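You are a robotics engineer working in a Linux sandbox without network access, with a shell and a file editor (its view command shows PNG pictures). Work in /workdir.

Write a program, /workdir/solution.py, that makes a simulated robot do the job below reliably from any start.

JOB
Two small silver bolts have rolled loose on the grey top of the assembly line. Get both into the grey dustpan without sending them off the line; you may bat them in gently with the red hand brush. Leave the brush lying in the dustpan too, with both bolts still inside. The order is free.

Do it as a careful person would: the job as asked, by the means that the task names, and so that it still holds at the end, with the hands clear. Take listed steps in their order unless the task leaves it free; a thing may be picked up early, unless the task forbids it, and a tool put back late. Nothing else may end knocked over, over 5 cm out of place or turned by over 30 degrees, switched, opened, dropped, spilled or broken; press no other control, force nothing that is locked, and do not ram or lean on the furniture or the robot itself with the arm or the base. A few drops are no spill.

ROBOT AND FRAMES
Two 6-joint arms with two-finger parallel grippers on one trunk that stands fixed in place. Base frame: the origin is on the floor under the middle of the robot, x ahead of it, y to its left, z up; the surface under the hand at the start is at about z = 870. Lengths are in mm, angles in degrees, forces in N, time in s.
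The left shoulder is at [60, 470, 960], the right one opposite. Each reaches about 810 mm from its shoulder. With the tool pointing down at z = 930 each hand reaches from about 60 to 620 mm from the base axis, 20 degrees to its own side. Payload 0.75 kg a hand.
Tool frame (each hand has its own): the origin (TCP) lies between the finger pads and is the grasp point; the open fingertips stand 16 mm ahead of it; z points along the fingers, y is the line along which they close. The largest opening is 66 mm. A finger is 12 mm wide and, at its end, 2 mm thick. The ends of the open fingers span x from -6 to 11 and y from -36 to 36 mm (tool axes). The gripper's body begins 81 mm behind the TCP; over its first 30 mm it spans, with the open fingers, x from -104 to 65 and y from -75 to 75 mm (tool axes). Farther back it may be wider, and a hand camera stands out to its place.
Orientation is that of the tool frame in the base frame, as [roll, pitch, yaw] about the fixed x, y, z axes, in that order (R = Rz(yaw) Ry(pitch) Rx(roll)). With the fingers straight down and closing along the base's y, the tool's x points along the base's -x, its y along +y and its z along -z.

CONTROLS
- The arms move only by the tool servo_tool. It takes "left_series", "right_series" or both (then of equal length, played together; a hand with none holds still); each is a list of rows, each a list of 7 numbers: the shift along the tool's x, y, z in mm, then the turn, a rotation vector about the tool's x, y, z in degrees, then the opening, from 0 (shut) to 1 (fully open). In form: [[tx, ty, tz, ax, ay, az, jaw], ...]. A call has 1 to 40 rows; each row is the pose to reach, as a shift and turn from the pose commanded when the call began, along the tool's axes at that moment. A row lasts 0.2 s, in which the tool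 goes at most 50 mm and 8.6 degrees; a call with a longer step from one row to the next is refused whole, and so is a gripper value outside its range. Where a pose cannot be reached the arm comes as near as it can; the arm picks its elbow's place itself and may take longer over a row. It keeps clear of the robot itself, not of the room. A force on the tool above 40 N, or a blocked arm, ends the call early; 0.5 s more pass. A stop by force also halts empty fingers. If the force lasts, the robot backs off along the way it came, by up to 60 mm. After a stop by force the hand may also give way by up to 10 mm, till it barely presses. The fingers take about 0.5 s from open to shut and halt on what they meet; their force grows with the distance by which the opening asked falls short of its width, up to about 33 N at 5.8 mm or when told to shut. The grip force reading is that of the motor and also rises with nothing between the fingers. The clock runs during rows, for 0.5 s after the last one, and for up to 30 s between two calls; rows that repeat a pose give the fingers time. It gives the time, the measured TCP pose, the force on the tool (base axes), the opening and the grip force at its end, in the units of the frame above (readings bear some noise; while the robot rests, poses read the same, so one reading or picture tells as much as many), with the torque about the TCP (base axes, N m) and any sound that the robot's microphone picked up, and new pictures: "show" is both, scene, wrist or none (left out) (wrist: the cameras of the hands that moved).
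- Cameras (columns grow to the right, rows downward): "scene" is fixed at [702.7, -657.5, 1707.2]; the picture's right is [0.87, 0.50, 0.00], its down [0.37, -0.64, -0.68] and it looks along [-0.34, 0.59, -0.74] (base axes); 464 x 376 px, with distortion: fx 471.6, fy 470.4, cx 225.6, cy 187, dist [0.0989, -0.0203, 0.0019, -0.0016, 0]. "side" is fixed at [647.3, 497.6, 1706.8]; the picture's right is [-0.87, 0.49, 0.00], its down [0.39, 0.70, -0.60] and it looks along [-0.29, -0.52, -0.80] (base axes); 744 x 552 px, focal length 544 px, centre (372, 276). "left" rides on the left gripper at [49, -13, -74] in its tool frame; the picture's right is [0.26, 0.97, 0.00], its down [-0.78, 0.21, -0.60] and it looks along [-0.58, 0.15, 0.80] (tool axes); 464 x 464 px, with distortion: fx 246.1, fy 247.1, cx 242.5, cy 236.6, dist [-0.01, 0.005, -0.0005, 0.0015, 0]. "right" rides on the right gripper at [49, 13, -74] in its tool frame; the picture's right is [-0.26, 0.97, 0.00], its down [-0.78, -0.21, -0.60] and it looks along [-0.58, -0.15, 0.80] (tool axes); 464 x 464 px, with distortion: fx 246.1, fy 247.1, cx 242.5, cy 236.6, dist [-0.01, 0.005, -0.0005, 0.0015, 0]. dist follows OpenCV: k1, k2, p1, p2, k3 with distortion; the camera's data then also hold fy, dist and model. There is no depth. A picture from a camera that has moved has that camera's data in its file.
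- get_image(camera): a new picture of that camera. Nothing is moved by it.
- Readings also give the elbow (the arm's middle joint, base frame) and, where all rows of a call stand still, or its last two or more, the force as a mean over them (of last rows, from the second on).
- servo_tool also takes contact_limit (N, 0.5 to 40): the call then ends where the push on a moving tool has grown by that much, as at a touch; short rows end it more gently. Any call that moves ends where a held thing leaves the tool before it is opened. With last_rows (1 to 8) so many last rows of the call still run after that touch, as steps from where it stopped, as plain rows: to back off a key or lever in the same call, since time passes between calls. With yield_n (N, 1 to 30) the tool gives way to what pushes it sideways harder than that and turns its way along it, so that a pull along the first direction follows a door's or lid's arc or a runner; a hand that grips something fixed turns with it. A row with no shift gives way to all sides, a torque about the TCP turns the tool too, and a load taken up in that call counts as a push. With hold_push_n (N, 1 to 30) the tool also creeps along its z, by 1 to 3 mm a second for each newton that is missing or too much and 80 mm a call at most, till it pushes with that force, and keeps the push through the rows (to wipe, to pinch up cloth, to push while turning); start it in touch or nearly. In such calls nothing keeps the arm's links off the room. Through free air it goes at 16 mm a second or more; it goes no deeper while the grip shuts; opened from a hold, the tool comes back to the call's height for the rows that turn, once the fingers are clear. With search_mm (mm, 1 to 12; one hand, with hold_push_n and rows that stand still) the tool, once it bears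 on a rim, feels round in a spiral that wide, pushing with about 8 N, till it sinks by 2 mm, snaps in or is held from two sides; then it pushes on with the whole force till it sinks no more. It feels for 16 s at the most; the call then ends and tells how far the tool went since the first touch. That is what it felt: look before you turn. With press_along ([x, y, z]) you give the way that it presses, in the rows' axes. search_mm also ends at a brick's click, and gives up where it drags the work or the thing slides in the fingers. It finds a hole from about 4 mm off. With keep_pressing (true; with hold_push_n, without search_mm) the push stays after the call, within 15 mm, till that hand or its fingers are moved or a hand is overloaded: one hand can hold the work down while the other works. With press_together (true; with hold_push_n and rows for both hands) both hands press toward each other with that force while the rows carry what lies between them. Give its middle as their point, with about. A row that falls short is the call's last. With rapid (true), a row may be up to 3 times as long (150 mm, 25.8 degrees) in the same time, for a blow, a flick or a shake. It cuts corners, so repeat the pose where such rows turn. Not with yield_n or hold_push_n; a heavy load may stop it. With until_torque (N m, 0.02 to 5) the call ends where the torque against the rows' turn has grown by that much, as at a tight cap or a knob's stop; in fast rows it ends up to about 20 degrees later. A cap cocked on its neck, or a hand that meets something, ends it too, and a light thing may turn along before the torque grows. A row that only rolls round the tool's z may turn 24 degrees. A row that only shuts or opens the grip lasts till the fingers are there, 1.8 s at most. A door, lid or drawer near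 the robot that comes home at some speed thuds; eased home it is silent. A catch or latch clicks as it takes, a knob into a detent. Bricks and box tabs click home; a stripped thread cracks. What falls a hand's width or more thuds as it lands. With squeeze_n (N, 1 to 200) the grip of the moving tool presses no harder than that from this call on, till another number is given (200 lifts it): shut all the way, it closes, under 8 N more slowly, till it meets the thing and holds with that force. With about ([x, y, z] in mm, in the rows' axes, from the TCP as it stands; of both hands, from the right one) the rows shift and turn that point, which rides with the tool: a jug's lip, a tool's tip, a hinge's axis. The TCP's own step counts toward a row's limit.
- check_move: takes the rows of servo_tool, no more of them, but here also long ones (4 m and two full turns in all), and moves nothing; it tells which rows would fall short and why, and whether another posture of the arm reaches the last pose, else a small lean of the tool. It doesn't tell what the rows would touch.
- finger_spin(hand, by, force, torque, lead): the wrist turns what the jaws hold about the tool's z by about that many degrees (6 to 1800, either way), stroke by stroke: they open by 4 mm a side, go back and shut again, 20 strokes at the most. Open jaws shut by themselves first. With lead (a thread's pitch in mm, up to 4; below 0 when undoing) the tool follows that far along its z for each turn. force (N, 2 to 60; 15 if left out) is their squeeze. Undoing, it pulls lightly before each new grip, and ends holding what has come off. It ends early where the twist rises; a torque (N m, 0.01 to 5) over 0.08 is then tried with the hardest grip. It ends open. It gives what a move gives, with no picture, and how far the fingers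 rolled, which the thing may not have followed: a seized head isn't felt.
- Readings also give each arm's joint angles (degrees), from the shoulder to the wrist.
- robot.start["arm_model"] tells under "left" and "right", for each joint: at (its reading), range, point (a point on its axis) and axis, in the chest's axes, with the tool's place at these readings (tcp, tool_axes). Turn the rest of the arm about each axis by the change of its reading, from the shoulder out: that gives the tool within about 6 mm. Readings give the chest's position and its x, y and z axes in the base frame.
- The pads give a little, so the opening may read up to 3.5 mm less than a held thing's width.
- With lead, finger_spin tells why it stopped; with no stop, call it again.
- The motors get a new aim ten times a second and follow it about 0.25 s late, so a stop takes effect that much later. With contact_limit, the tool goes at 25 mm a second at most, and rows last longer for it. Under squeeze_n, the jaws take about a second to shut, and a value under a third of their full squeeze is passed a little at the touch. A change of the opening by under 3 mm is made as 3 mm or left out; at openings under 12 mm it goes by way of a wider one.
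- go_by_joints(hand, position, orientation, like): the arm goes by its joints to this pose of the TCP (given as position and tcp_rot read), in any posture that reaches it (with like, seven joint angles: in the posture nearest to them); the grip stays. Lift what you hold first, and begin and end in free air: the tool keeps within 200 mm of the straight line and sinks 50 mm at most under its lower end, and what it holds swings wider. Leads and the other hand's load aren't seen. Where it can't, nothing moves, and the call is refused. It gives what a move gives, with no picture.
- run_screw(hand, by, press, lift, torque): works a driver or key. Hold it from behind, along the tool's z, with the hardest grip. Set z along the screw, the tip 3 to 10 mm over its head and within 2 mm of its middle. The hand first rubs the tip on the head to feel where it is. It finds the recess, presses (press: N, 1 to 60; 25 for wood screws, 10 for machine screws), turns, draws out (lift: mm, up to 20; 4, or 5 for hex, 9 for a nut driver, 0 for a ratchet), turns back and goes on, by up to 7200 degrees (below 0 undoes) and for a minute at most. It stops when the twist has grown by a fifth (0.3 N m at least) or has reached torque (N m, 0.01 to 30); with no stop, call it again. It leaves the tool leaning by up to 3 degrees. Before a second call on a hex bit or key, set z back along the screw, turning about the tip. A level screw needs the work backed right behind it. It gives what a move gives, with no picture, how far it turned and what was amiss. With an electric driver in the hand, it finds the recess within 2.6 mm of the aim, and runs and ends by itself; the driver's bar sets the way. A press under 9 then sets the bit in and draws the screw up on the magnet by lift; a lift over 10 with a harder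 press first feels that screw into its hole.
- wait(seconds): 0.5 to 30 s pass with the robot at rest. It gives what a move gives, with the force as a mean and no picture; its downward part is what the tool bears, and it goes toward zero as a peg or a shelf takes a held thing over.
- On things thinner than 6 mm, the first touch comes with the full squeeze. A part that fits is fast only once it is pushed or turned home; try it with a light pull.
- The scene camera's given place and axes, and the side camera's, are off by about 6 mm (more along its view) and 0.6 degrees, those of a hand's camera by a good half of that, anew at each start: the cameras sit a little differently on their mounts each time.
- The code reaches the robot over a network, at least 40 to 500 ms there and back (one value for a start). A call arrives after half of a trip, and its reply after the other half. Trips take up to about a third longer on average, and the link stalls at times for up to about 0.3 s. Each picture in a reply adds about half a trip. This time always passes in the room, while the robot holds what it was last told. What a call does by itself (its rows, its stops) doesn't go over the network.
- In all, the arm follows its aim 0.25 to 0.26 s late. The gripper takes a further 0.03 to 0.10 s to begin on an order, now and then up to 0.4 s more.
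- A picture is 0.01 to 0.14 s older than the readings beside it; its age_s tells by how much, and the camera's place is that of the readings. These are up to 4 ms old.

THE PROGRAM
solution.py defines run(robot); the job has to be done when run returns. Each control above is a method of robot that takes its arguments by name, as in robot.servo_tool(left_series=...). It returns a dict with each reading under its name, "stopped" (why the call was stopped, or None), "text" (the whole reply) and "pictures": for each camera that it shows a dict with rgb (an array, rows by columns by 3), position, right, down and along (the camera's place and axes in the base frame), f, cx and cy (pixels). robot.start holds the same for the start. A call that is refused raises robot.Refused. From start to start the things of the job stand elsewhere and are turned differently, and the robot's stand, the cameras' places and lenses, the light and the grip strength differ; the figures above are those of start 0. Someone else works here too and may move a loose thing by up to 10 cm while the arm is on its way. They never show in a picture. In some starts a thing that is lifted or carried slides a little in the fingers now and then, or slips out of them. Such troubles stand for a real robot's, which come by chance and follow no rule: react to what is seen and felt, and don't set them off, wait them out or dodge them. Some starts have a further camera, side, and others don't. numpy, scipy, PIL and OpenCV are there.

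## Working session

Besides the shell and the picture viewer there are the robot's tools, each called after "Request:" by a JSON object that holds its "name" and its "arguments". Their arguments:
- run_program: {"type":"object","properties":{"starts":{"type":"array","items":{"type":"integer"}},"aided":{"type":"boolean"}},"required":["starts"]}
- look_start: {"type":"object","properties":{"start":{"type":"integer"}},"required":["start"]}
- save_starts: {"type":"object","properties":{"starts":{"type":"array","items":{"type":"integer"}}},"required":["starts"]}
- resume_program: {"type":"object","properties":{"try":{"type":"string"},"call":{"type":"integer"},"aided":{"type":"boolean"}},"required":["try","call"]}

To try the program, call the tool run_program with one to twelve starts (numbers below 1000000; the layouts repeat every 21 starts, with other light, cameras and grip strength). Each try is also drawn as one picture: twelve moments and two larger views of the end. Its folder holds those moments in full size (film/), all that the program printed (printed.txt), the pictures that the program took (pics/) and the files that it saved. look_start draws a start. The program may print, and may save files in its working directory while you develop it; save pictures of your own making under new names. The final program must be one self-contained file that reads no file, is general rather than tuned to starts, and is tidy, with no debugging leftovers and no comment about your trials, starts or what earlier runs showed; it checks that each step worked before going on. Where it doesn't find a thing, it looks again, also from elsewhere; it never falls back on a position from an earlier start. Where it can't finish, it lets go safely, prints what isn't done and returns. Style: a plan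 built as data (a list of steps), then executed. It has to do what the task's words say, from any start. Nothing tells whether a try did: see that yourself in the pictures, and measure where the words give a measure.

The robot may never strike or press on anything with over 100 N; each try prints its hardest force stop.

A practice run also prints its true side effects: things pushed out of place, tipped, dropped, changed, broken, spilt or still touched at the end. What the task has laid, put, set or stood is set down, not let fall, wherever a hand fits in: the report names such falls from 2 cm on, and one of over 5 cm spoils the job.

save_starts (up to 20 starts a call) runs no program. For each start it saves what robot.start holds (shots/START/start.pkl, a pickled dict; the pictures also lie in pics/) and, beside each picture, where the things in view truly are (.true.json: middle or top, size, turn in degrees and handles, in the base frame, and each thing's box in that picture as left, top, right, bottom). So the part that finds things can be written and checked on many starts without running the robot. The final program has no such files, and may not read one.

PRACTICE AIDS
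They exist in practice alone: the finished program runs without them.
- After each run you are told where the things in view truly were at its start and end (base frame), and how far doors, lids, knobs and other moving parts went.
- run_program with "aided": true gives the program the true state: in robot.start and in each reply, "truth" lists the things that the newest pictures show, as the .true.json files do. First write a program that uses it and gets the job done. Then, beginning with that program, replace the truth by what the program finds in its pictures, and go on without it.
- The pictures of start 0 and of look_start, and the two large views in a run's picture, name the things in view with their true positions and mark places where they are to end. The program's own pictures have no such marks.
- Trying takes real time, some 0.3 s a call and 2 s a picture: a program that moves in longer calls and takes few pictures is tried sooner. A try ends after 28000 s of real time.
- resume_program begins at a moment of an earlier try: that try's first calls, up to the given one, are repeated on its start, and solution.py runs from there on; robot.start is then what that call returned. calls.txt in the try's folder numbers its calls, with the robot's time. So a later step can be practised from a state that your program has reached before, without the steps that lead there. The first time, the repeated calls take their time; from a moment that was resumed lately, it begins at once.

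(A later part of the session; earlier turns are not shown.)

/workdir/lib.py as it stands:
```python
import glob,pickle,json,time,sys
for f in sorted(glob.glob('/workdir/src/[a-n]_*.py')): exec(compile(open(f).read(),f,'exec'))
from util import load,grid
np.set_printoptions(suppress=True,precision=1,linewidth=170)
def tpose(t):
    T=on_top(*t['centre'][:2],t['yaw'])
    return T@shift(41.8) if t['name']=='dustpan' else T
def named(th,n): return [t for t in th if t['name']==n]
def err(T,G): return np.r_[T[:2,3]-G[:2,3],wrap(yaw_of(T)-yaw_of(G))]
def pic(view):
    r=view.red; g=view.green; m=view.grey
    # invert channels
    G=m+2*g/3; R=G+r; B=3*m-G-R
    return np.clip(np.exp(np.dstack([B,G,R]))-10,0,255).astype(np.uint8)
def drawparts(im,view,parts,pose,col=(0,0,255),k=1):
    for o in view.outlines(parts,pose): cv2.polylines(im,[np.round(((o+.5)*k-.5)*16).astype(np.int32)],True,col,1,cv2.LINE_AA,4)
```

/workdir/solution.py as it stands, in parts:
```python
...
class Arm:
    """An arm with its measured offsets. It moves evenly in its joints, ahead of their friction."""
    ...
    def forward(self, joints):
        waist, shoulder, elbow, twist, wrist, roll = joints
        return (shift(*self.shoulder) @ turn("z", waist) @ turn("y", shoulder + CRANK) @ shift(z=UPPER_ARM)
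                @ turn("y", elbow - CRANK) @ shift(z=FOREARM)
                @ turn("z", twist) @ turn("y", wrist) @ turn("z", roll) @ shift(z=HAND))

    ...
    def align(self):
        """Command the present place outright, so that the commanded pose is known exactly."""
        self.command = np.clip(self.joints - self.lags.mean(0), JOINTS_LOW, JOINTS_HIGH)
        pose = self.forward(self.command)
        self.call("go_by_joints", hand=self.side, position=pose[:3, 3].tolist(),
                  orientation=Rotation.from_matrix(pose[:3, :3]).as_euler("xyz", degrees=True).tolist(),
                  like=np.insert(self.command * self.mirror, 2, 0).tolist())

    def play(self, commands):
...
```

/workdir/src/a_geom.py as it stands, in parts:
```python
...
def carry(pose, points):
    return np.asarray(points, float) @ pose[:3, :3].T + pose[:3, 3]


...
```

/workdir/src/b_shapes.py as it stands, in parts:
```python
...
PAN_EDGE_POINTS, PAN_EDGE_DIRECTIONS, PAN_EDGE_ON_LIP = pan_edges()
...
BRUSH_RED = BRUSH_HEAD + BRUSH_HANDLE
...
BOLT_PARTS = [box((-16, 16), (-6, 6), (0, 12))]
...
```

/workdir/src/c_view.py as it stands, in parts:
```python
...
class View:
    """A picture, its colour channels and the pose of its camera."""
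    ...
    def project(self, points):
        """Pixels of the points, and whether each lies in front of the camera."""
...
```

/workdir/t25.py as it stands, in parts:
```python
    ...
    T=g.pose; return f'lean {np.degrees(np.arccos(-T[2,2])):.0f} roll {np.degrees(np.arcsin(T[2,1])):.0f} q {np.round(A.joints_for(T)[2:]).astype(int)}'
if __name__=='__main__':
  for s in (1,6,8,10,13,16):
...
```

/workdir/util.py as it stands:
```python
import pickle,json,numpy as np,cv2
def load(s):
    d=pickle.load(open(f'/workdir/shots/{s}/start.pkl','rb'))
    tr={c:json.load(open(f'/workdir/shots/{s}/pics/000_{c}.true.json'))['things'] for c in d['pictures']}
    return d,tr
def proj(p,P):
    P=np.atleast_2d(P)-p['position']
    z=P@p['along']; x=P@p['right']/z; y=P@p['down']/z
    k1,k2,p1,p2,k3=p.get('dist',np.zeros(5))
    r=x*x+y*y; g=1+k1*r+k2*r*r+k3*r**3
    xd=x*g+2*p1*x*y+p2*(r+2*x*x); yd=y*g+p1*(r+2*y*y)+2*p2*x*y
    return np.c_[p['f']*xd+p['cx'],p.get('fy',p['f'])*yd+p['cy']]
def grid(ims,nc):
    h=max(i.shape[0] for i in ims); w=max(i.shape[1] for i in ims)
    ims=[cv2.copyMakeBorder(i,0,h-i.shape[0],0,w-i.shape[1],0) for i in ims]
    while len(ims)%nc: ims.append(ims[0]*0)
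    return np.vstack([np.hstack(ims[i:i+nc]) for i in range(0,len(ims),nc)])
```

```bash
cd /workdir && cut -c1-230 runs/005_start0/dev.txt | head -150
```

```text
[3 6] move l to [290. 450. 270.] err [-3.6  0.4  5.6] rot 1.2 w 66.1 F [11.8, -1.9, 8.3]
[4 10] move r to [460.5 -77.9 235.4] err [-1.   0.4  0.3] rot 0.1 w 66.1 F [-8.4, -6.7, -2.1]
[5 10] look #0 right ['calibrate', 'look_at'] lean 22
[6 15] move r to [487.7 -47.3 209.1] err [ 0.5  0.5 -0.3] rot 0.5 w 66.1 F [-9.4, -9.9, -2.6]
[7 15] look #1 right ['calibrate', 'look_at'] lean 26
[7 15] find_pan_near 0.79 n93 (565.9,38.9,0.0 y83.9 up1.00)
[8 20] move r to [521.7 -57.4 170.1] err [ 0.2 -0.8 -5.3] rot 0.4 w 66.1 F [8.8, 6.7, 8.2]
[9 20] look #2 right ['calibrate', 'look_at'] lean 31
[9 20] find_pan_near 0.74 n76 (572.1,24.1,0.0 y86.7 up1.00)
[10 26] move r to [494.  -41.  130.7] err [0.8 0.9 0.7] rot 0.4 w 66.1 F [19.4, 18.0, 3.3]
[11 26] look #3 right ['calibrate', 'look_at'] lean 35
[11 26] find_pan_near 0.75 n76 (557.9,24.7,0.0 y86.2 up1.00)
[12 31] move r to [477.9 -13.2 170.1] err [ 1.1 -0.5 -2.9] rot 0.4 w 66.1 F [-3.2, -4.3, 0.8]
[13 31] look #4 right ['calibrate', 'look_at'] lean 31
[13 31] find_pan_near 0.82 n81 (567.8,23.5,0.0 y84.5 up1.00)
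[13 31] measure_offsets right off [-1.2 -0.3 -0.3  3.7 -1.2 -0.8] cam [ 2.2 -2.8  5.8 -0.7 -0.8 -0. ] mount [ 1.2  0.8 -4.6] pan (572.3,29.1,0.0 y85.7 up1.00) misfit [6.5 2.6 3.8 2.6] scores [0.79, 0.74, 0.75, 0.82]
[13 31] measure_offsets right off [-1.2 -0.2 -0.1  3.8 -1.8 -1.2] cam [ 1.6 -0.8  6.2 -0.3 -0.6 -0. ] mount [ 1.2  0.8 -4.6] pan (572.4,28.1,0.0 y86.0 up1.00) misfit [2.3 2.6 1.3] scores [0.74, 0.75, 0.82]
[13 31] study found ['(537.4,203.7,0.0 y-135.4 up1.00)'] known 0+1 edges 387.0 744.0 brush None pan (572.4,28.1,0.0 y86.0 up1.00)
[13 31] study found ['(570.5,273.4,0.0 y164.6 up1.00)'] known 0+2 edges 387.0 744.0 brush None pan (572.4,28.1,0.0 y86.0 up1.00)
[13 31] study found ['(532.4,202.6,0.0 y-149.9 up1.00)'] known 0+2 edges 387.0 744.0 brush None pan (572.4,28.1,0.0 y86.0 up1.00)
[13 31] study found ['(536.6,204.8,0.0 y-136.1 up1.00)', '(563.8,282.8,0.0 y169.1 up1.00)'] known 0+2 edges 345.0 744.0 brush None pan (572.4,28.1,0.0 y86.0 up1.00)
[14 39] move r to [ 491.5 -250.   214.1] err [-1.3 -0.4  2.8] rot 0.5 w 66.1 F [20.8, 13.5, 8.9]
[15 39] look #5 right ['search', 'look_at'] lean 10
[15 39] study found [] known 0+2 edges 345.0 747.0 brush (406.4,-358.3,0.0 y46.6 up1.00) pan (572.4,28.1,0.0 y86.0 up1.00)
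[16 43] move r to [ 347.7 -377.3  263.3] err [-0.6 -1.6  6.6] rot 1.5 w 66.1 F [12.3, 5.5, 9.3]
[17 45] move r to [ 347.7 -377.3  263.3] err [-2.5 -1.3  4.1] rot 0.5 w 66.1 F [-0.2, -1.6, 1.9]
[18 45] look #6 right ['sight_brush', 'look_at'] lean 10
[18 45] study found [] known 0+2 edges 291.0 747.0 brush (409.6,-358.9,0.0 y47.2 up1.00) pan (572.4,28.1,0.0 y86.0 up1.00)
[18 45] plan_brush cost 74 [ 452.8 -312.4   57.3] lean 40 roll 0 open 66 q [ 29.  42.  59. -17. 118. 160.] u 63 place (48.0,-12.0,3.0 y132.0 up1.00)
[19 50] move r to [ 290. -450.  270.] err [-0.9  0.3  2.9] rot 0.7 w 66.1 F [10.2, 2.7, 7.1]
[20 56] move l to [493.5 113.9 216.9] err [-0.5 -0.8 -0.9] rot 0.3 w 66.1 F [-20.6, 16.0, -12.9]
[21 56] look #7 left ['calibrate', 'look_at'] lean 22
[21 56] find_pan_near 0.77 n89 (562.8,30.4,0.0 y84.3 up1.00)
[22 62] move l to [499.4  82.3 183.1] err [ 0.7  0.3 -0.4] rot 0.2 w 66.1 F [-20.3, 20.5, -11.5]
[23 62] look #8 left ['calibrate', 'look_at'] lean 23
[23 62] find_pan_near 0.80 n84 (564.4,21.6,0.0 y83.8 up1.00)
[24 67] move l to [488.9 117.7 130.7] err [-1.  -1.1 -8.5] rot 1.2 w 66.1 F [16.4, -14.0, 1.7]
[25 68] move l to [488.9 117.7 130.7] err [-0.7  0.8 -4.3] rot 0.7 w 66.1 F [8.3, -7.7, -3.0]
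[26 68] look #9 left ['calibrate', 'look_at'] lean 35
[26 68] find_pan_near 0.66 n63 (566.6,31.8,0.0 y85.9 up1.00)
[27 74] move l to [525.6 114.3 183.1] err [-1.4 -0.6 -1.6] rot 0.2 w 66.1 F [-24.9, 16.7, -10.8]
[28 74] look #10 left ['calibrate', 'look_at'] lean 23
[28 74] find_pan_near 0.79 n67 (562.1,31.4,0.0 y84.4 up1.00)
[28 74] measure_offsets left off [-0.2 -0.   0.2  3.6  2.5 -1.2] cam [ 0.9 -6.1  0.2  0.1 -0.2 -0. ] mount [-2.   5.7 -1.8] pan (561.9,38.8,0.0 y86.0 up1.00) misfit [0.9 0.3 0.8 0.8] scores [0.77, 0.8, 0.66, 0.79]
[28 74] study found [] known 0+1 edges 291.0 747.0 brush (409.6,-358.9,0.0 y47.2 up1.00) pan (561.9,38.8,0.0 y86.0 up1.00)
[28 74] study found [] known 0+1 edges 291.0 747.0 brush (409.6,-358.9,0.0 y47.2 up1.00) pan (561.9,38.8,0.0 y86.0 up1.00)
[28 74] study found [] known 0+1 edges 291.0 747.0 brush (409.6,-358.9,0.0 y47.2 up1.00) pan (561.9,38.8,0.0 y86.0 up1.00)
[28 74] study found ['(521.9,214.6,0.0 y-137.1 up1.00)'] known 0+2 edges 291.0 744.0 brush (409.6,-358.9,0.0 y47.2 up1.00) pan (561.9,38.8,0.0 y86.0 up1.00)
[28 74] plan_bolt_grasp (521.9,214.6,0.0 y-137.1 up1.00) cost 6 [524.2 216.7  16. ] lean 0 roll 0 open 37 q [-28.  40.  64.  -4.  74. -70.]
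[28 74] plan_bolt_grasp (563.8,282.8,0.0 y169.1 up1.00) cost 3 [566.9 282.2  16. ] lean 0 roll 0 open 37 q [-20.  42.  59.  -4.  77.  -8.]
[29 79] move l to [527.1 296.4 135.3] err [-0.1  0.6 -2.9] rot 0.6 w 66.1 F [20.0, -7.2, 3.2]
[30 79] look #11 left ['take_bolt', 'look_at'] lean 9
[30 79] study found ['(519.3,217.6,0.0 y-137.1 up1.00)', '(546.3,294.8,0.0 y168.6 up1.00)'] known 0+2 edges 291.0 744.0 brush (409.6,-358.9,0.0 y47.2 up1.00) pan (561.9,38.8,0.0 y86.0 up1.00)
[30 79] plan_bolt_grasp (546.3,294.8,0.0 y168.6 up1.00) cost 1 [549.4 294.2  16. ] lean 0 roll 0 open 37 q [-20.  37.  67.  -4.  73.  -7.]
[31 82] move l to [549.4 294.2  86. ] err [ 1.2  0.8 -0.1] rot 0.2 w 66.1 F [-24.4, 7.5, -5.6]
[32 82] look #12 left ['stow_bolt', 'take_bolt'] lean 0
[32 82] study found ['(520.5,216.4,0.0 y45.2 up1.00)', '(548.0,294.4,0.0 y170.0 up1.00)'] known 0+2 edges 291.0 741.0 brush (409.6,-358.9,0.0 y47.2 up1.00) pan (561.9,38.8,0.0 y86.0 up1.00)
[32 82] plan_bolt_grasp (548.0,294.4,0.0 y170.0 up1.00) cost 1 [551.1 293.8  16. ] lean 0 roll 0 open 37 q [-20.  38.  67.  -4.  73.  -8.]
[33 84] move l to [551.1 293.8  61. ] err [-0.5  0.1 -0.9] rot 0.1 w 37.0 F [3.4, -1.9, 4.9]
[34 86] move l to [551.1 293.8  46. ] err [-0.9 -0.1  0.4] rot 0.2 w 37.0 F [5.0, -2.4, 6.4]
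[35 87] move l to [551.1 293.8  28. ] err [ 0.7  0.1 -3.5] rot 0.4 w 37.0 F [5.8, -2.4, 4.9]
[36 89] move l to [551.1 293.8  28. ] err [ 0.   1.6 -4. ] rot 0.6 w 37.0 F [12.6, -4.1, -5.2]
[37 90] move l to [551.1 293.8  28. ] err [-0.8  0.9 -0.2] rot 0.4 w 37.0 F [26.1, -8.6, -0.2]
[38 92] move l to [551.1 293.8  14. ] err [ 0.4 -0.4  3.3] rot 0.3 w 37.0 F [0.8, -0.1, 10.3] T
[39 93] move l to [551.1 293.8   9. ] err [ 0.6 -0.5  8.2] rot 0.6 w 36.7 F [9.7, -2.4, 18.0] T
[40 94] grip l 0 -> 6.4 33.1
[40 94] plan_bolt_release cost 19 [566.6  11.   29.1] lean 35 roll 0 open 22 q [-42.  52.  46.  -3.  45.   1.] in pan [-30.  -10.   17.5]
[41 98] move l to [552.2 291.8  61.3] err [1.  0.4 2.3] rot 0.5 w 6.4 F [-1.1, -0.7, -9.1]
[42 104] move l to [536.8  38.   94.1] err [ 0.4 -0.3  1.8] rot 0.1 w 6.4 F [-14.8, 15.0, -2.0]
[43 104] look #13 left ['run', 'stow_bolt'] lean 35
[43 104] find_pan_near none
[43 104] see_pan False (561.9,38.8,0.0 y86.0 up1.00)
[44 108] move l to [494.8 105.5 223.6] err [-1.3  1.3  1.4] rot 0.5 w 6.4 F [-23.2, 18.2, -14.9]
[45 108] look #14 left ['locate_pan', 'look_at'] lean 18
[45 108] find_pan_near 0.76 n76 (562.2,41.8,0.0 y86.2 up1.00)
[45 108] plan_bolt_release cost 18 [567.   14.1  29.1] lean 35 roll 0 open 22 q [-42.  51.  47.  -3.  45.   1.] in pan [-30.  -10.   17.5]
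[46 114] move l to [567.   14.1  69.1] err [ 0.   0.2 -7.3] rot 0.7 w 6.4 F [-9.4, 9.3, 2.5]
[47 116] move l to [567.   14.1  54.1] err [ 1.7 -1.7  2.2] rot 0.3 w 6.4 F [21.5, -19.3, 2.9]
[48 118] move l to [567.   14.1  37.1] err [-0.2 -0.1 -5.8] rot 0.1 w 6.4 F [27.4, -24.7, -1.2]
[49 119] move l to [567.   14.1  37.1] err [-0.7 -2.1  3.9] rot 0.5 w 6.4 F [-4.5, 3.0, -7.5]
[50 120] move l to [567.   14.1  37.1] err [-1.8  0.7 -6.8] rot 0.6 w 6.4 F [18.5, -17.2, -2.9]
[51 122] move l to [567.   14.1  29.1] err [-0.9  0.2  1.3] rot 0.2 w 6.4 F [-20.7, 19.2, 1.1] T
[52 123] grip l 22 -> 22.4 0.0
[52 123] let_go [567.   14.1  29.1] lean 35 roll 0 open 22 q [-42.  51.  47.  -3.  45.   1.]
[53 125] move l to [567.   14.2  62.6] err [0.3 0.2 0.4] rot 0.4 w 22.4 F [-2.1, 2.4, -8.4]
[54 126] move l to [567.   14.2  87.6] err [0.3 0.3 1.8] rot 0.4 w 22.4 F [-3.5, 2.4, -8.1]
[55 130] move l to [494.9 108.3 223.6] err [-0.8  1.5  8.1] rot 1.2 w 66.1 F [25.7, -21.3, 13.5]
[56 131] move l to [494.9 108.3 223.6] err [-1.9  2.  10.4] rot 1.2 w 66.1 F [3.9, -3.7, 7.4]
[57 131] look #15 left ['locate_pan', 'look_at'] lean 19
[57 131] find_pan_near 0.79 n98 (563.0,40.8,0.0 y86.1 up1.00)
[57 131] study found ['(573.8,5.3,0.0 y131.1 up1.00)'] known 1+1 edges 291.0 741.0 brush (409.6,-358.9,0.0 y47.2 up1.00) pan (563.0,40.8,0.0 y86.1 up1.00)
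[57 131] plan_bolt_grasp (520.5,216.4,0.0 y45.2 up1.00) cost 8 [522.7 218.7  16. ] lean 0 roll 0 open 37 q [-28.  39.  65.  -4.  74. -72.]
[58 136] move l to [486.2 235.3 135.3] err [-0.2  0.2 -1.1] rot 0.4 w 66.1 F [18.6, -11.4, 4.6]
[59 136] look #16 left ['take_bolt', 'look_at'] lean 10
[59 136] study found ['(519.8,216.9,0.0 y-138.2 up1.00)'] known 1+1 edges 291.0 741.0 brush (409.6,-358.9,0.0 y47.2 up1.00) pan (563.0,40.8,0.0 y86.1 up1.00)
[59 136] plan_bolt_grasp (519.8,216.9,0.0 y-138.2 up1.00) cost 8 [522.2 219.   16. ] lean 0 roll 0 open 37 q [-28.  39.  65.  -4.  74. -69.]
[60 142] move l to [522.2 219.   86. ] err [ 1.3 -2.2 -1.2] rot 0.5 w 66.1 F [-11.1, 5.1, 0.7]
[61 142] look #17 left ['stow_bolt', 'take_bolt'] lean 1
[61 142] study found ['(521.2,213.9,0.0 y-139.1 up1.00)'] known 1+1 edges 291.0 741.0 brush (409.6,-358.9,0.0 y47.2 up1.00) pan (563.0,40.8,0.0 y86.1 up1.00)
[61 142] plan_bolt_grasp (521.2,213.9,0.0 y-139.1 up1.00) cost 5 [523.6 216.   16. ] lean 0 roll 0 open 37 q [-29.  39.  64.  -4.  74. -68.]
[62 144] move l to [523.6 216.   61. ] err [ 0.4 -0.8 -0.5] rot 0.2 w 37.0 F [9.7, -5.0, 5.3]
[63 145] move l to [523.6 216.   46. ] err [-2.  -0.9 -1.8] rot 0.3 w 37.0 F [2.7, -0.5, 5.5]
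[64 147] move l to [523.6 216.   28. ] err [-0.8 -1.2 -0.3] rot 0.1 w 37.0 F [5.4, -3.2, 5.8]
[65 148] move l to [523.6 216.   14. ] err [ 0.4 -1.8  3.6] rot 0.2 w 37.2 F [5.8, -3.4, 11.6] T
[66 150] move l to [523.6 216.    9. ] err [ 0.7 -2.   9. ] rot 0.4 w 37.8 F [2.0, -2.9, 15.7] T
[67 151] grip l 0 -> 6.7 32.5
[67 151] plan_bolt_release cost 26 [610.1  49.9  29.1] lean 35 roll 0 open 23 q [-37.  55.  40.  -3.  48.   1.] in pan [ 10.  -50.   17.5]
[68 155] move l to [523.6 216.5  61. ] err [-0.6  0.3 -4.7] rot 0.8 w 6.7 F [-0.2, 1.0, -9.1]
[69 162] move l to [578.2  74.3  94.1] err [-0.2  2.1 -3.2] rot 0.8 w 6.7 F [-19.0, 15.2, -3.6]
[70 162] look #18 left ['run', 'stow_bolt'] lean 34
[70 162] find_pan_near 0.67 n42 (561.5,38.0,0.0 y86.1 up1.00)
[70 162] see_pan True (563.0,40.8,0.0 y86.1 up1.00)
[71 165] move l to [610.1  49.9  69.1] err [ 2.2  0.1 -1.7] rot 0.3 w 6.7 F [-27.9, 21.2, -4.3]
[72 167] TEXT time_s: 166.6 | left_position: [612.2, 39.2, 930.9] | left_tcp_rot: [-176.6, 37.2, 143.6] | left_force: [-23.8, 16.5, -4.4] | left_torque: [-0.13, -0.26, 0.02] | left_grip_width: 6.7 | left_grasp_force: 33.1 | left_j
[72 167] __init__ SETBACK the left arm stopped: stopped in row 5 (left hand): the force on the tool passed its limit at 40 N (the readings are from after the stop); the commanded pose is now the measured one
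[73 169] move l to [596.2  60.5 134.1] err [  2.   -1.8 -14.2] rot 1.0 w 6.7 F [21.7, -16.6, 1.1] T
[75 171] plan_bolt_release cost 22 [610.1  49.9  29.1] lean 35 roll 0 open 23 q [-37.  55.  40.  -3.  48.   1.] in pan [ 10.  -50.   17.5]
[76 175] move l to [578.2  74.3  94.1] err [ 0.  -1.2 -0.2] rot 0.4 w 6.7 F [25.7, -20.2, 2.9]
[77 175] look #19 left ['run', 'stow_bolt'] lean 35
[77 175] find_pan_near 0.68 n45 (561.5,38.2,0.0 y86.1 up1.00)
[77 175] see_pan True (563.0,40.8,0.0 y86.1 up1.00)
[78 177] move l to [610.1  49.9  69.1] err [-1.   0.3 -0.4] rot 0.3 w 6.7 F [-27.6, 21.8, -5.3]
[79 179] move l to [610.1  49.9  54.1] err [-1.1 -1.1 -2.4] rot 0.5 w 6.7 F [9.0, -7.6, 5.0]
[80 180] move l to [610.1  49.9  37.1] err [-1.2 -1.  -7.4] rot 0.5 w 6.7 F [15.4, -12.4, 4.0]
[81 182] move l to [610.1  49.9  37.1] err [-1.2 -0.2 -3.7] rot 0.4 w 6.7 F [10.6, -10.5, -6.5]
[82 183] move l to [610.1  49.9  37.1] err [-0.3  0.1  0.3] rot 0.1 w 6.7 F [-5.4, 3.6, -8.9]
[83 185] move l to [610.1  49.9  29.1] err [ 0.1 -0.3  1. ] rot 0.2 w 6.7 F [11.3, -8.3, 7.3] T
[84 186] grip l 23 -> 22.7 0.0
[84 186] let_go [610.1  49.9  29.1] lean 35 roll 0 open 23 q [-37.  55.  40.  -3.  48.   1.]
[85 188] move l to [610.   49.9  62.5] err [-1.5  0.9  9.7] rot 0.3 w 22.7 F [-7.7, 7.0, -7.4]
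[86 189] move l to [610.   49.9  87.5] err [-0.6 -0.5  7. ] rot 0.8 w 22.7 F [-21.3, 16.5, -3.7]
[87 193] move l to [495.6 107.3 223.6] err [ 1.3 -1.2  6.4] rot 1.4 w 66.1 F [16.0, -13.1, 5.5]
[88 193] look #20 left ['locate_pan', 'look_at'] lean 19
[88 193] find_pan_near 0.80 n97 (563.2,40.7,0.0 y86.0 up1.00)
[88 193] study found ['(573.6,5.0,0.0 y134.1 up1.00)', '(619.0,47.9,0.0 y136.5 up1.00)'] known 2+0 edges 291.0 738.0 brush (409.6,-358.9,0.0 y47.2 up1.00) pan (563.2,40.7,0.0 y86.0 up1.00)
[89 200] move l to [290. 450. 270.] err [-3.6  0.4  5.4] rot 0.8 w 66.1 F [12.3, -1.9, 8.1]
[90 202] move r to [ 350.9 -377.6  263.3] err [-2.7 -1.4 -0.5] rot 0.4 w 66.1 F [-10.2, -4.4, -7.4]
[91 202] look #21 right ['sight_brush', 'look_at'] lean 10
[91 202] study found [] known 2+0 edges 291.0 741.0 brush (409.5,-359.3,0.0 y47.1 up1.00) pan (563.2,40.7,0.0 y86.0 up1.00)
[91 202] plan_brush cost 81 [ 452.7 -312.7   57.3] lean 40 roll 0 open 66 q [ 29.  42.  59. -17. 118. 160.] u 63 place (48.0,-24.0,3.0 y132.0 up1.00)
[93 215] move r to [ 469.3 -287.6  127.2] err [ 44.6  14.7 -26.3] rot 15.0 w 66.1 F [-14.9, -7.8, -2.0]
[94 216] move r to [ 469.3 -287.6  127.2] err [ 44.9  15.  -26.7] rot 15.0 w 66.1 F [-26.8, -15.7, -5.3]
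[95 216] look #22 right ['new', 'take_brush'] lean 27
[96 219] move r to [ 458.8 -309.3  102.3] err [  4.5   3.2 -14.1] rot 1.3 w 66.1 F [22.8, 13.6, -0.1]
[97 220] move r to [ 458.8 -309.3  102.3] err [ 7.8  4.  -6.6] rot 2.6 w 66.1 F [-5.9, -3.3, -8.1]
[98 222] move r to [ 458.8 -309.3   82.3] err [ 1.   0.4 -0.4] rot 0.7 w 66.1 F [23.2, 13.6, 0.6]
[99 223] move r to [ 458.8 -309.3   57.3] err [ 2.1  0.8 -0.1] rot 0.3 w 66.1 F [2.8, 2.2, 5.4]
[100 225] grip r 0 -> 35.6 32.7
[101 226] move r to [ 460.7 -308.6   87.4] err [ 1.6  1.2 -5.7] rot 0.2 w 35.6 F [9.4, 6.1, -7.6]
[102 226] look #23 right ['new', 'check_grip'] lean 40
```

View /workdir/runs/005_start0/film.png

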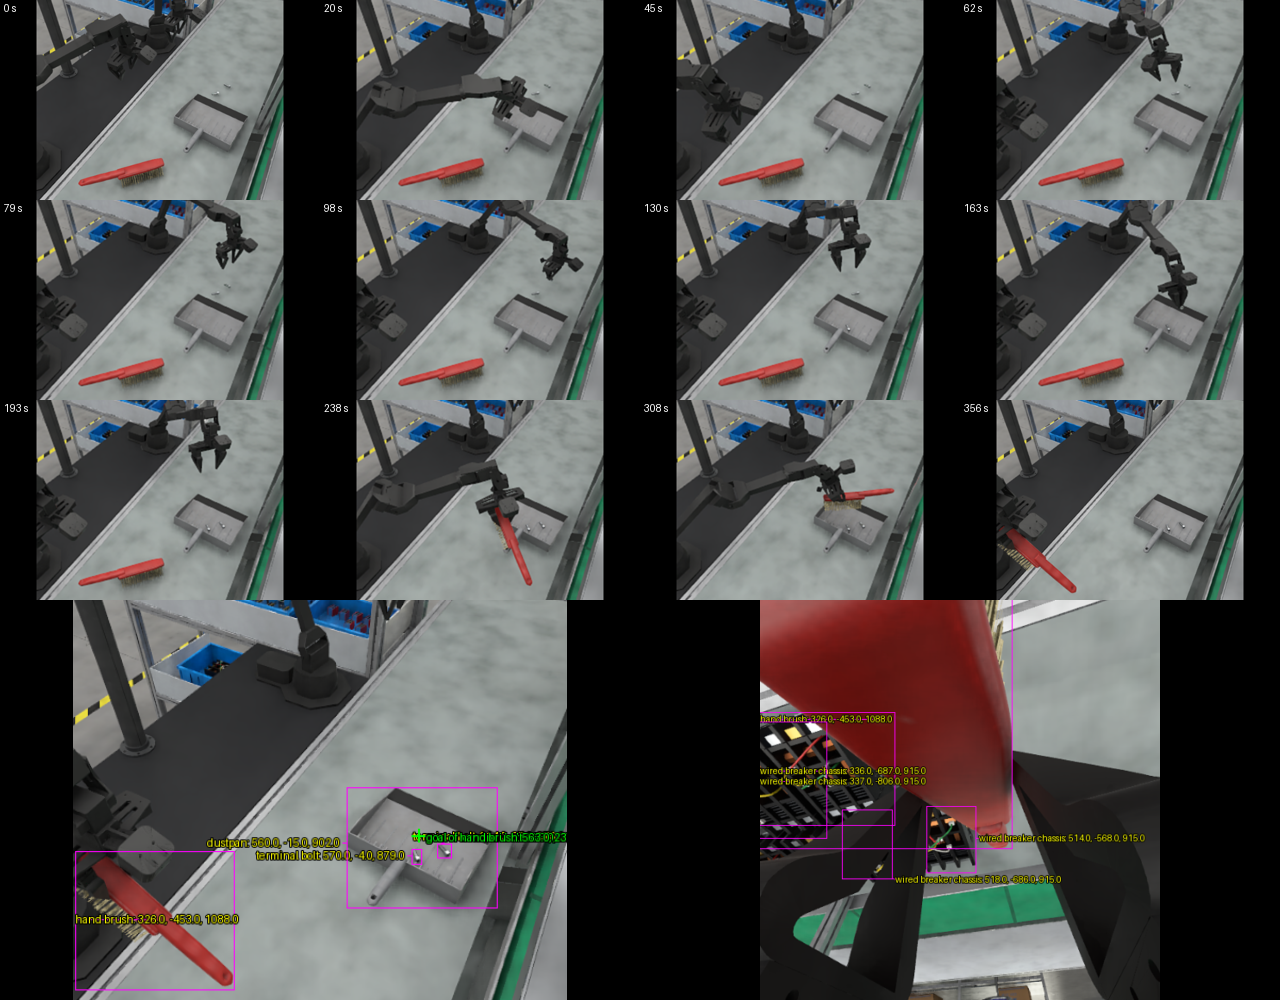

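```bash
cd /workdir && cut -c1-250 runs/005_start0/dev.txt | tail -n +151; ls runs/005_start0 runs/005_start0/pics | head -30; tail -5 runs/005_start0/calls.txt | cut -c1-300
```

```text
[102 226] check_grip [-4.   0.  -4.4  0.   1.8  0. ] match 0.99
[103 230] move r to [ 437.5 -320.4  225.6] err [ 79.5  15.  -31.6] rot 24.3 w 35.6 F [-1.8, -1.6, -10.7]
[105 246] move r to [490.1   2.9 223.2] err [-1.6 -1.4 -4.4] rot 1.0 w 35.6 F [14.1, 17.3, 5.3]
[106 249] move r to [517.1  35.  133.2] err [-1.7  1.4  0.3] rot 0.2 w 35.6 F [0.3, 2.1, 4.8]
[107 249] look #24 right ['new', 'check_grip'] lean 38
[107 249] check_grip [-5.   0.  -4.   0.   1.6  0. ] match 0.98
[107 249] find_pan_near none
[107 249] see_pan False (563.2,40.7,0.0 y86.0 up1.00)
[108 253] move r to [471.4 -44.9 200.3] err [ 1.  -1.2 -5.9] rot 1.2 w 35.6 F [18.1, 19.6, 3.1]
[109 253] look #25 right ['locate_pan', 'look_at'] lean 29
[109 253] find_pan_near none
[110 262] move r to [507.1 -68.3 213. ] err [ 2.2  1.3 -4.4] rot 0.3 w 35.6 F [9.0, 7.3, 6.6]
[111 262] look #26 right ['locate_pan', 'look_at'] lean 31
[111 262] find_pan_near none
[113 277] move r to [470.8  -0.7 170.1] err [ 0.7 -1.7 -3.1] rot 0.5 w 35.6 F [-12.4, -17.4, -8.1]
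[114 277] look #27 right ['locate_pan', 'look_at'] lean 31
[114 277] find_pan_near none
[114 277] __init__ SETBACK the dustpan was not found again
[116 283] move r to [463.3 -13.8 207. ] err [-1.3  3.2 -6.6] rot 0.9 w 35.6 F [0.5, 1.8, -11.8] T
[118 285] move r to [461.8 -10.9 199. ] err [-0.5 -0.2 -0.3] rot 0.2 w 35.6 F [-8.3, -14.6, -11.5]
[119 285] look #28 right ['new', 'check_grip'] lean 30
[119 285] check_grip [-0.8  0.  -6.2  0.   0.7 -0. ] match 0.98
[120 292] move r to [526.   32.1 132.6] err [-0.3 -0.2 -0.6] rot 0.4 w 35.6 F [-5.4, -6.9, -0.3]
[121 292] look #29 right ['new', 'check_grip'] lean 39
[121 292] check_grip [-3.4  0.  -4.4  0.   1.1  0. ] match 0.99
[121 292] find_pan_near none
[121 292] see_pan False (563.2,40.7,0.0 y86.0 up1.00)
[122 295] TEXT time_s: 294.8 | left_position: [290.9, 439.1, 1149.7] | left_tcp_rot: [-176.4, 3.9, 178.1] | left_force: [-1.2, -0.4, -1.2] | left_torque: [0.04, -0.02, 0.02] | left_grip_width: 66.1 | left_grasp_force: 0.1 | left_joint angles: [4.7, -
[122 295] __init__ SETBACK the right arm stopped: stopped in row 5 (right hand): the force on the tool passed its limit at 40 N (the readings are from after the stop); the commanded pose is now the measured one
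[124 298] move r to [510.   11.1 175.7] err [  1.9   2.5 -23. ] rot 2.0 w 35.6 F [0.4, 0.2, -11.8] T
[126 300] TEXT time_s: 300.2 | left_position: [290.6, 439.3, 1149.7] | left_tcp_rot: [-176.4, 3.9, 178.1] | left_force: [-1.6, -1.1, -0.9] | left_torque: [0.08, 0.01, 0.03] | left_grip_width: 66.1 | left_grasp_force: 0.1 | left_joint angles: [4.7, -2
[126 300] __init__ SETBACK the right arm stopped: stopped in row 4 (right hand): the force on the tool passed its limit at 40 N (the readings are from after the stop); the commanded pose is now the measured one
[128 303] move r to [503.    3.1 178.5] err [ -0.6  -0.8 -15.1] rot 1.4 w 35.6 F [15.1, 18.7, -1.5] T
[130 305] move r to [502.8   2.7 163.8] err [ 0.1  0.1 -0.5] rot 0.0 w 35.6 F [11.6, 13.6, 4.7]
[131 305] look #30 right ['new', 'check_grip'] lean 33
[131 305] check_grip [-4.   0.  -3.5 -0.   1.2 -0. ] match 0.99
[132 308] move r to [518.8  36.9 132.5] err [-0.9  1.1  0.7] rot 0.2 w 35.6 F [-18.8, -23.0, -7.6]
[133 308] look #31 right ['new', 'check_grip'] lean 39
[133 308] check_grip [-1.8  0.  -5.5 -0.   1.  -0. ] match 0.98
[133 308] find_pan_near none
[133 308] see_pan False (563.2,40.7,0.0 y86.0 up1.00)
[134 312] move r to [471.4 -44.9 200.3] err [2.  0.9 0.4] rot 0.4 w 35.6 F [20.1, 23.8, 5.7]
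[135 312] look #32 right ['locate_pan', 'look_at'] lean 30
[135 312] find_pan_near none
[136 321] move r to [507.1 -68.3 213. ] err [-2.  -3.  -0.1] rot 0.7 w 35.6 F [-10.3, -7.0, -4.4]
[137 321] look #33 right ['locate_pan', 'look_at'] lean 30
[137 321] find_pan_near none
[139 336] move r to [470.8  -0.7 170.1] err [0.7 1.6 1.1] rot 0.6 w 35.6 F [-18.5, -27.4, -14.7]
[140 336] look #34 right ['locate_pan', 'look_at'] lean 31
[140 336] find_pan_near none
[140 336] __init__ SETBACK the dustpan was not found again
[142 342] move r to [464.5  -8.8 207.1] err [-1.7  1.4 -5.1] rot 0.7 w 35.6 F [1.3, 0.2, -11.0] T
[145 354] move r to [ 290. -450.  270.] err [-4.  -0.9  8.7] rot 2.2 w 35.6 F [11.7, 3.0, 7.2]
[146 356] move r to [ 290. -450.  270.] err [-2.4 -0.9  4.9] rot 1.2 w 35.6 F [-0.6, 0.4, 1.1]
runs/005_start0:
calls.txt
dev.txt
film
film.png
log.pkl
pics
printed.txt
solution.py

runs/005_start0/pics:
000_left.json
000_left.png
000_right.json
000_right.png
000_scene.json
000_scene.png
000_side.json
000_side.png
006_right.json
006_right.png
009_right.json
009_right.png
012_right.json
012_right.png
015_right.json
015_right.png
018_right.json
018_right.png
021_right.json
142 341.9 s servo_tool
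143 342.8 s go_by_joints
144 348.7 s servo_tool
145 354.5 s servo_tool
146 356.0 s servo_tool
```

```bash
cd /workdir && cat > show.py <<'EOF'
# usage: show.py run idx idx ...   (draws beliefs on the looks of a run)
from lib import *
def vw(e):
    v=View(e['pic']); v.pose=e['pose']; v.clear=np.unpackbits(e['clear'])[:v.grey.size].reshape(v.grey.shape)>0
    v.pivot=e['hand'][:3,3]; v.doubt=np.array([3,.4,.4] if e['cal'] else [8,4,4.]); v.joints=e['joints']
    return v
def getlog(r):
    return pickle.load(open(sorted(glob.glob(f'/workdir/runs/{int(r):03d}_*/log.pkl'))[0],'rb'))
if __name__=='__main__':
    L=getlog(sys.argv[1]); raw='raw' in sys.argv
    idx=[int(a) for a in sys.argv[2:] if a!='raw'] or range(len(L))
    ims=[]
    for i in idx:
        e=L[i]; v=vw(e); im=e['pic']['rgb'][...,::-1].copy()
        if not raw:
            if e['pan'] is not None:
                for p in v.project(carry(e['pan'],PAN_EDGE_POINTS))[0]: cv2.circle(im,tuple(int(round(x)) for x in np.clip(p,-999,999)),1,(0,255,255),-1)
            if e['brush'] is not None: drawparts(im,v,BRUSH_RED,e['brush'],(255,255,0))
            if e['held'] is not None and e['width']>15: drawparts(im,v,BRUSH_RED,e['hand']@e['held'],(0,255,0))
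            for b in e['bolts']: drawparts(im,v,BOLT_PARTS,b,(255,0,255))
        cv2.putText(im,f"{i} {e['side'][0]} {e['caller'][-2]}",(4,16),0,.5,(0,255,0),1); ims.append(im)
    nc=min(len(ims),4 if len(ims)>6 else 3); g=grid(ims,nc)
    if g.shape[1]>1600: g=cv2.resize(g,None,fx=1600/g.shape[1],fy=1600/g.shape[1],interpolation=cv2.INTER_AREA)
    cv2.imwrite('/workdir/v/a.png',g)
EOF
python3 show.py 5 12 13 18 22 23 24 25 26 27 28 29 30
```

```text
(no output)
```

View /workdir/v/a.png

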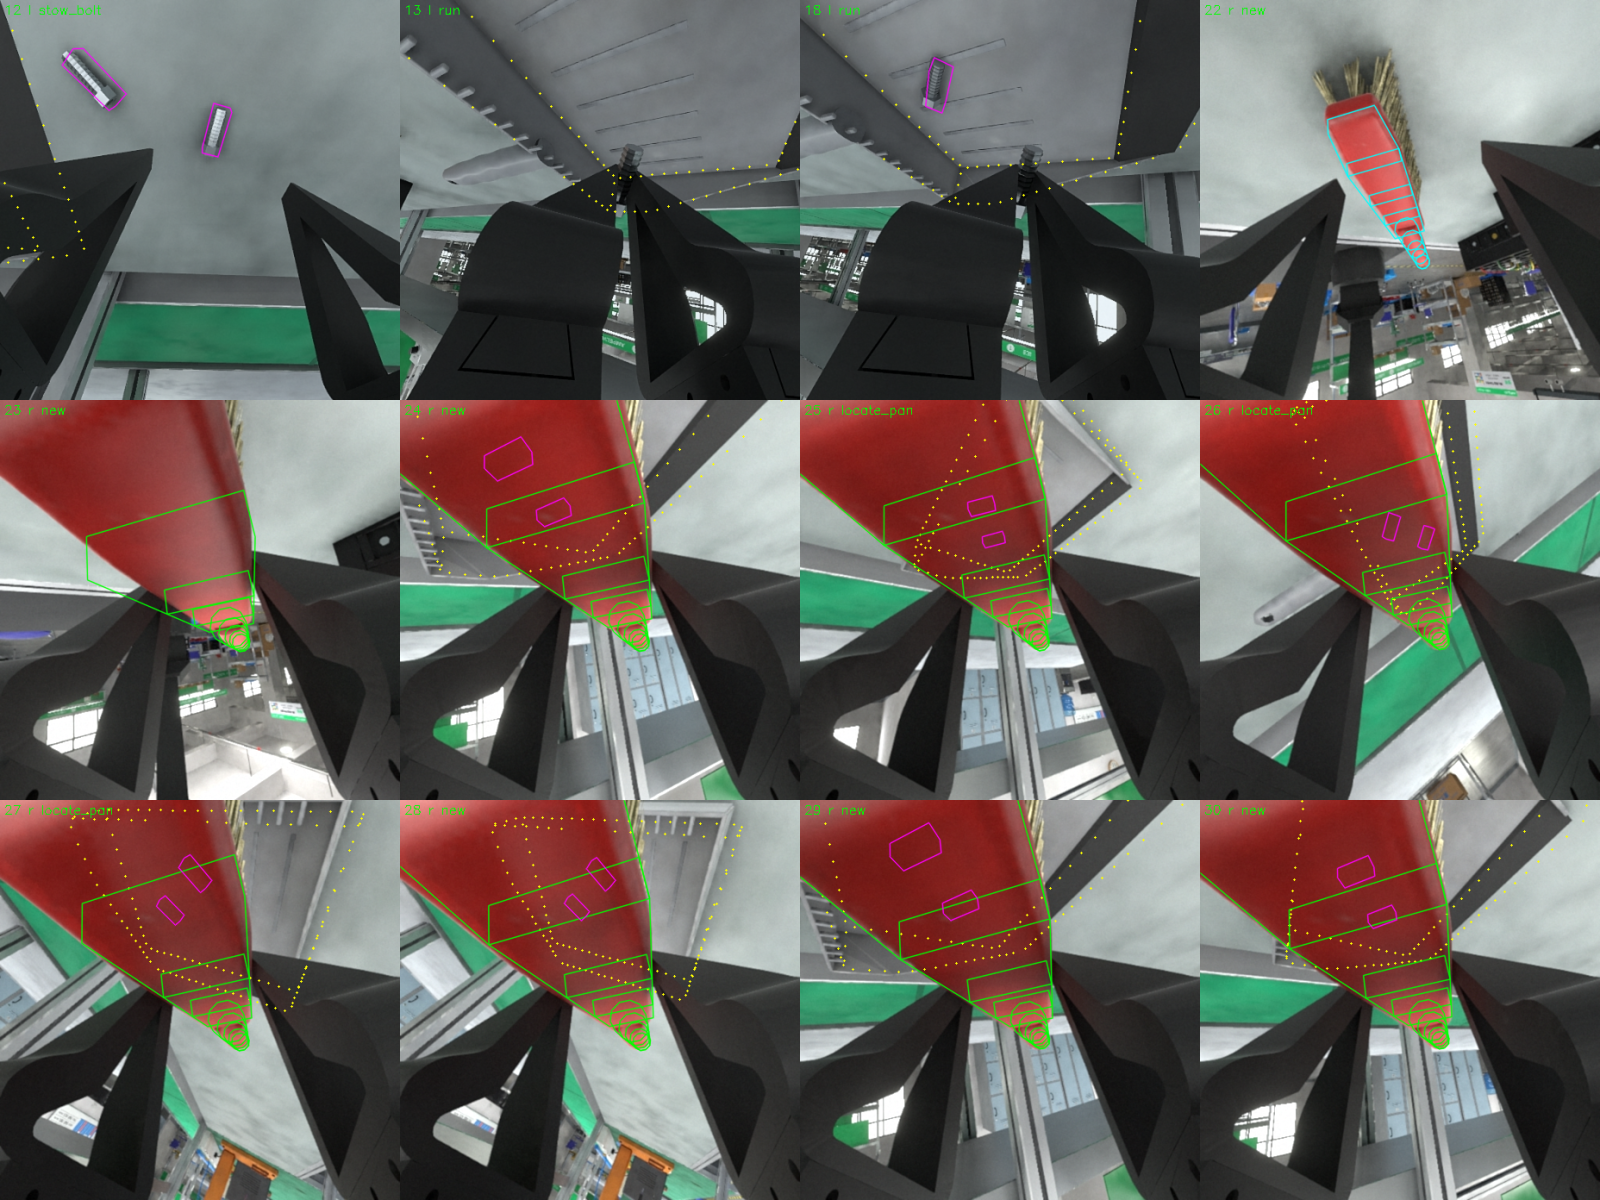

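```bash
cd /workdir
cat > src/x3.py <<'EOF'

import pickle
def run(robot):
    arm=Arm(robot,'left'); rng=np.random.default_rng(1); log=[]
    def rec(tag):
        r=arm.reading; log.append(dict(tag=tag,cmd=arm.command.copy(),q=arm.joints,F=r['left_force'],T=r['left_torque'],pos=r['left_position'],rot=r['left_tcp_rot'],stopped=r['stopped'],t=r['time_s']))
    def go(c,n,tag):
        c0=arm.command; s=(1-np.cos(np.pi*np.arange(1,n+1)/n))/2
        try: arm.play(np.vstack([c0+np.outer(s,c-c0),c])); rec(tag)
        except Setback as e:
            rec('stop'); arm.align(); rec('align')
    arm.align(); rec('align')
    for sh,el,w in ((0,95,75),(20,70,70),(35,50,50),(45,36,40),(48,29,35)):
        c=np.array([-45,sh,el,0,w,0.])
        go(c,25,'big')
        for j in (1,2):
            for d in [.5]*6+[-.5]*7+[.5]*3+[2,-3.5,1,1.5,-2.5]:
                c=arm.command.copy(); c[j]+=d; go(c,2,f'j{j}')
    pickle.dump(log,open('fr.pkl','wb')); print(len(log),sum(e['tag']=='stop' for e in log))
EOF
cat src/[a-f]_*.py src/x3.py > solution.py; python3 -c "
from lib import *
d,_=load(0)
class R: start=d
a=Arm(R,'left')
for sh,el,w in ((0,95,75),(20,70,70),(35,50,50),(45,36,40),(48,29,35)): print(a.forward(np.array([-45,sh,el,0,w,0.]))[:3,3])
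"
```

```text
[ 337.8  191.8 1036.7]
[ 432.4   97.2 1033.4]
[ 527.3    2.3 1056.1]
[ 570.3  -40.7 1073.7]
[ 583.4  -53.8 1108.8]
```

Request:
{"name": "run_program", "arguments": {"starts": [0,1], "aided": true}}

```text
start 0: the program ran to its end; ended at 299 s after 219 calls; force stops 3, the hardest at 40 N; side effects: none; picture: runs/006_start0/film.png
truly, at the start (base frame, mm): terminal bolt middle [554.0, 283.0, 875.0], turned 167.0 degrees; dustpan middle [560.0, -15.0, 902.0], turned 85.0 degrees; terminal bolt middle [525.0, 202.0, 875.0], turned -139.0 degrees; hand brush middle [403.0, -360.0, 909.0], turned 47.0 degrees
truly, at the end (base frame, mm): terminal bolt middle [554.0, 283.0, 875.0], turned 167.0 degrees; dustpan middle [560.0, -15.0, 902.0], turned 85.0 degrees; terminal bolt middle [525.0, 202.0, 875.0], turned -139.0 degrees; hand brush middle [403.0, -360.0, 909.0], turned 47.0 degrees
219 3

start 1: the program ran to its end; ended at 305 s after 218 calls; force stops 2, the hardest at 40 N; side effects: none; picture: runs/006_start1/film.png
truly, at the start (base frame, mm): terminal bolt middle [317.0, 210.0, 875.0], turned 117.0 degrees; dustpan middle [534.0, -44.0, 902.0], turned 9.0 degrees; terminal bolt middle [469.0, 291.0, 875.0], turned -19.0 degrees; hand brush middle [403.0, -323.0, 909.0], turned -21.0 degrees
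truly, at the end (base frame, mm): terminal bolt middle [317.0, 210.0, 875.0], turned 117.0 degrees; dustpan middle [534.0, -44.0, 902.0], turned 9.0 degrees; terminal bolt middle [469.0, 291.0, 875.0], turned -19.0 degrees; hand brush middle [403.0, -323.0, 909.0], turned -21.0 degrees
218 2
```

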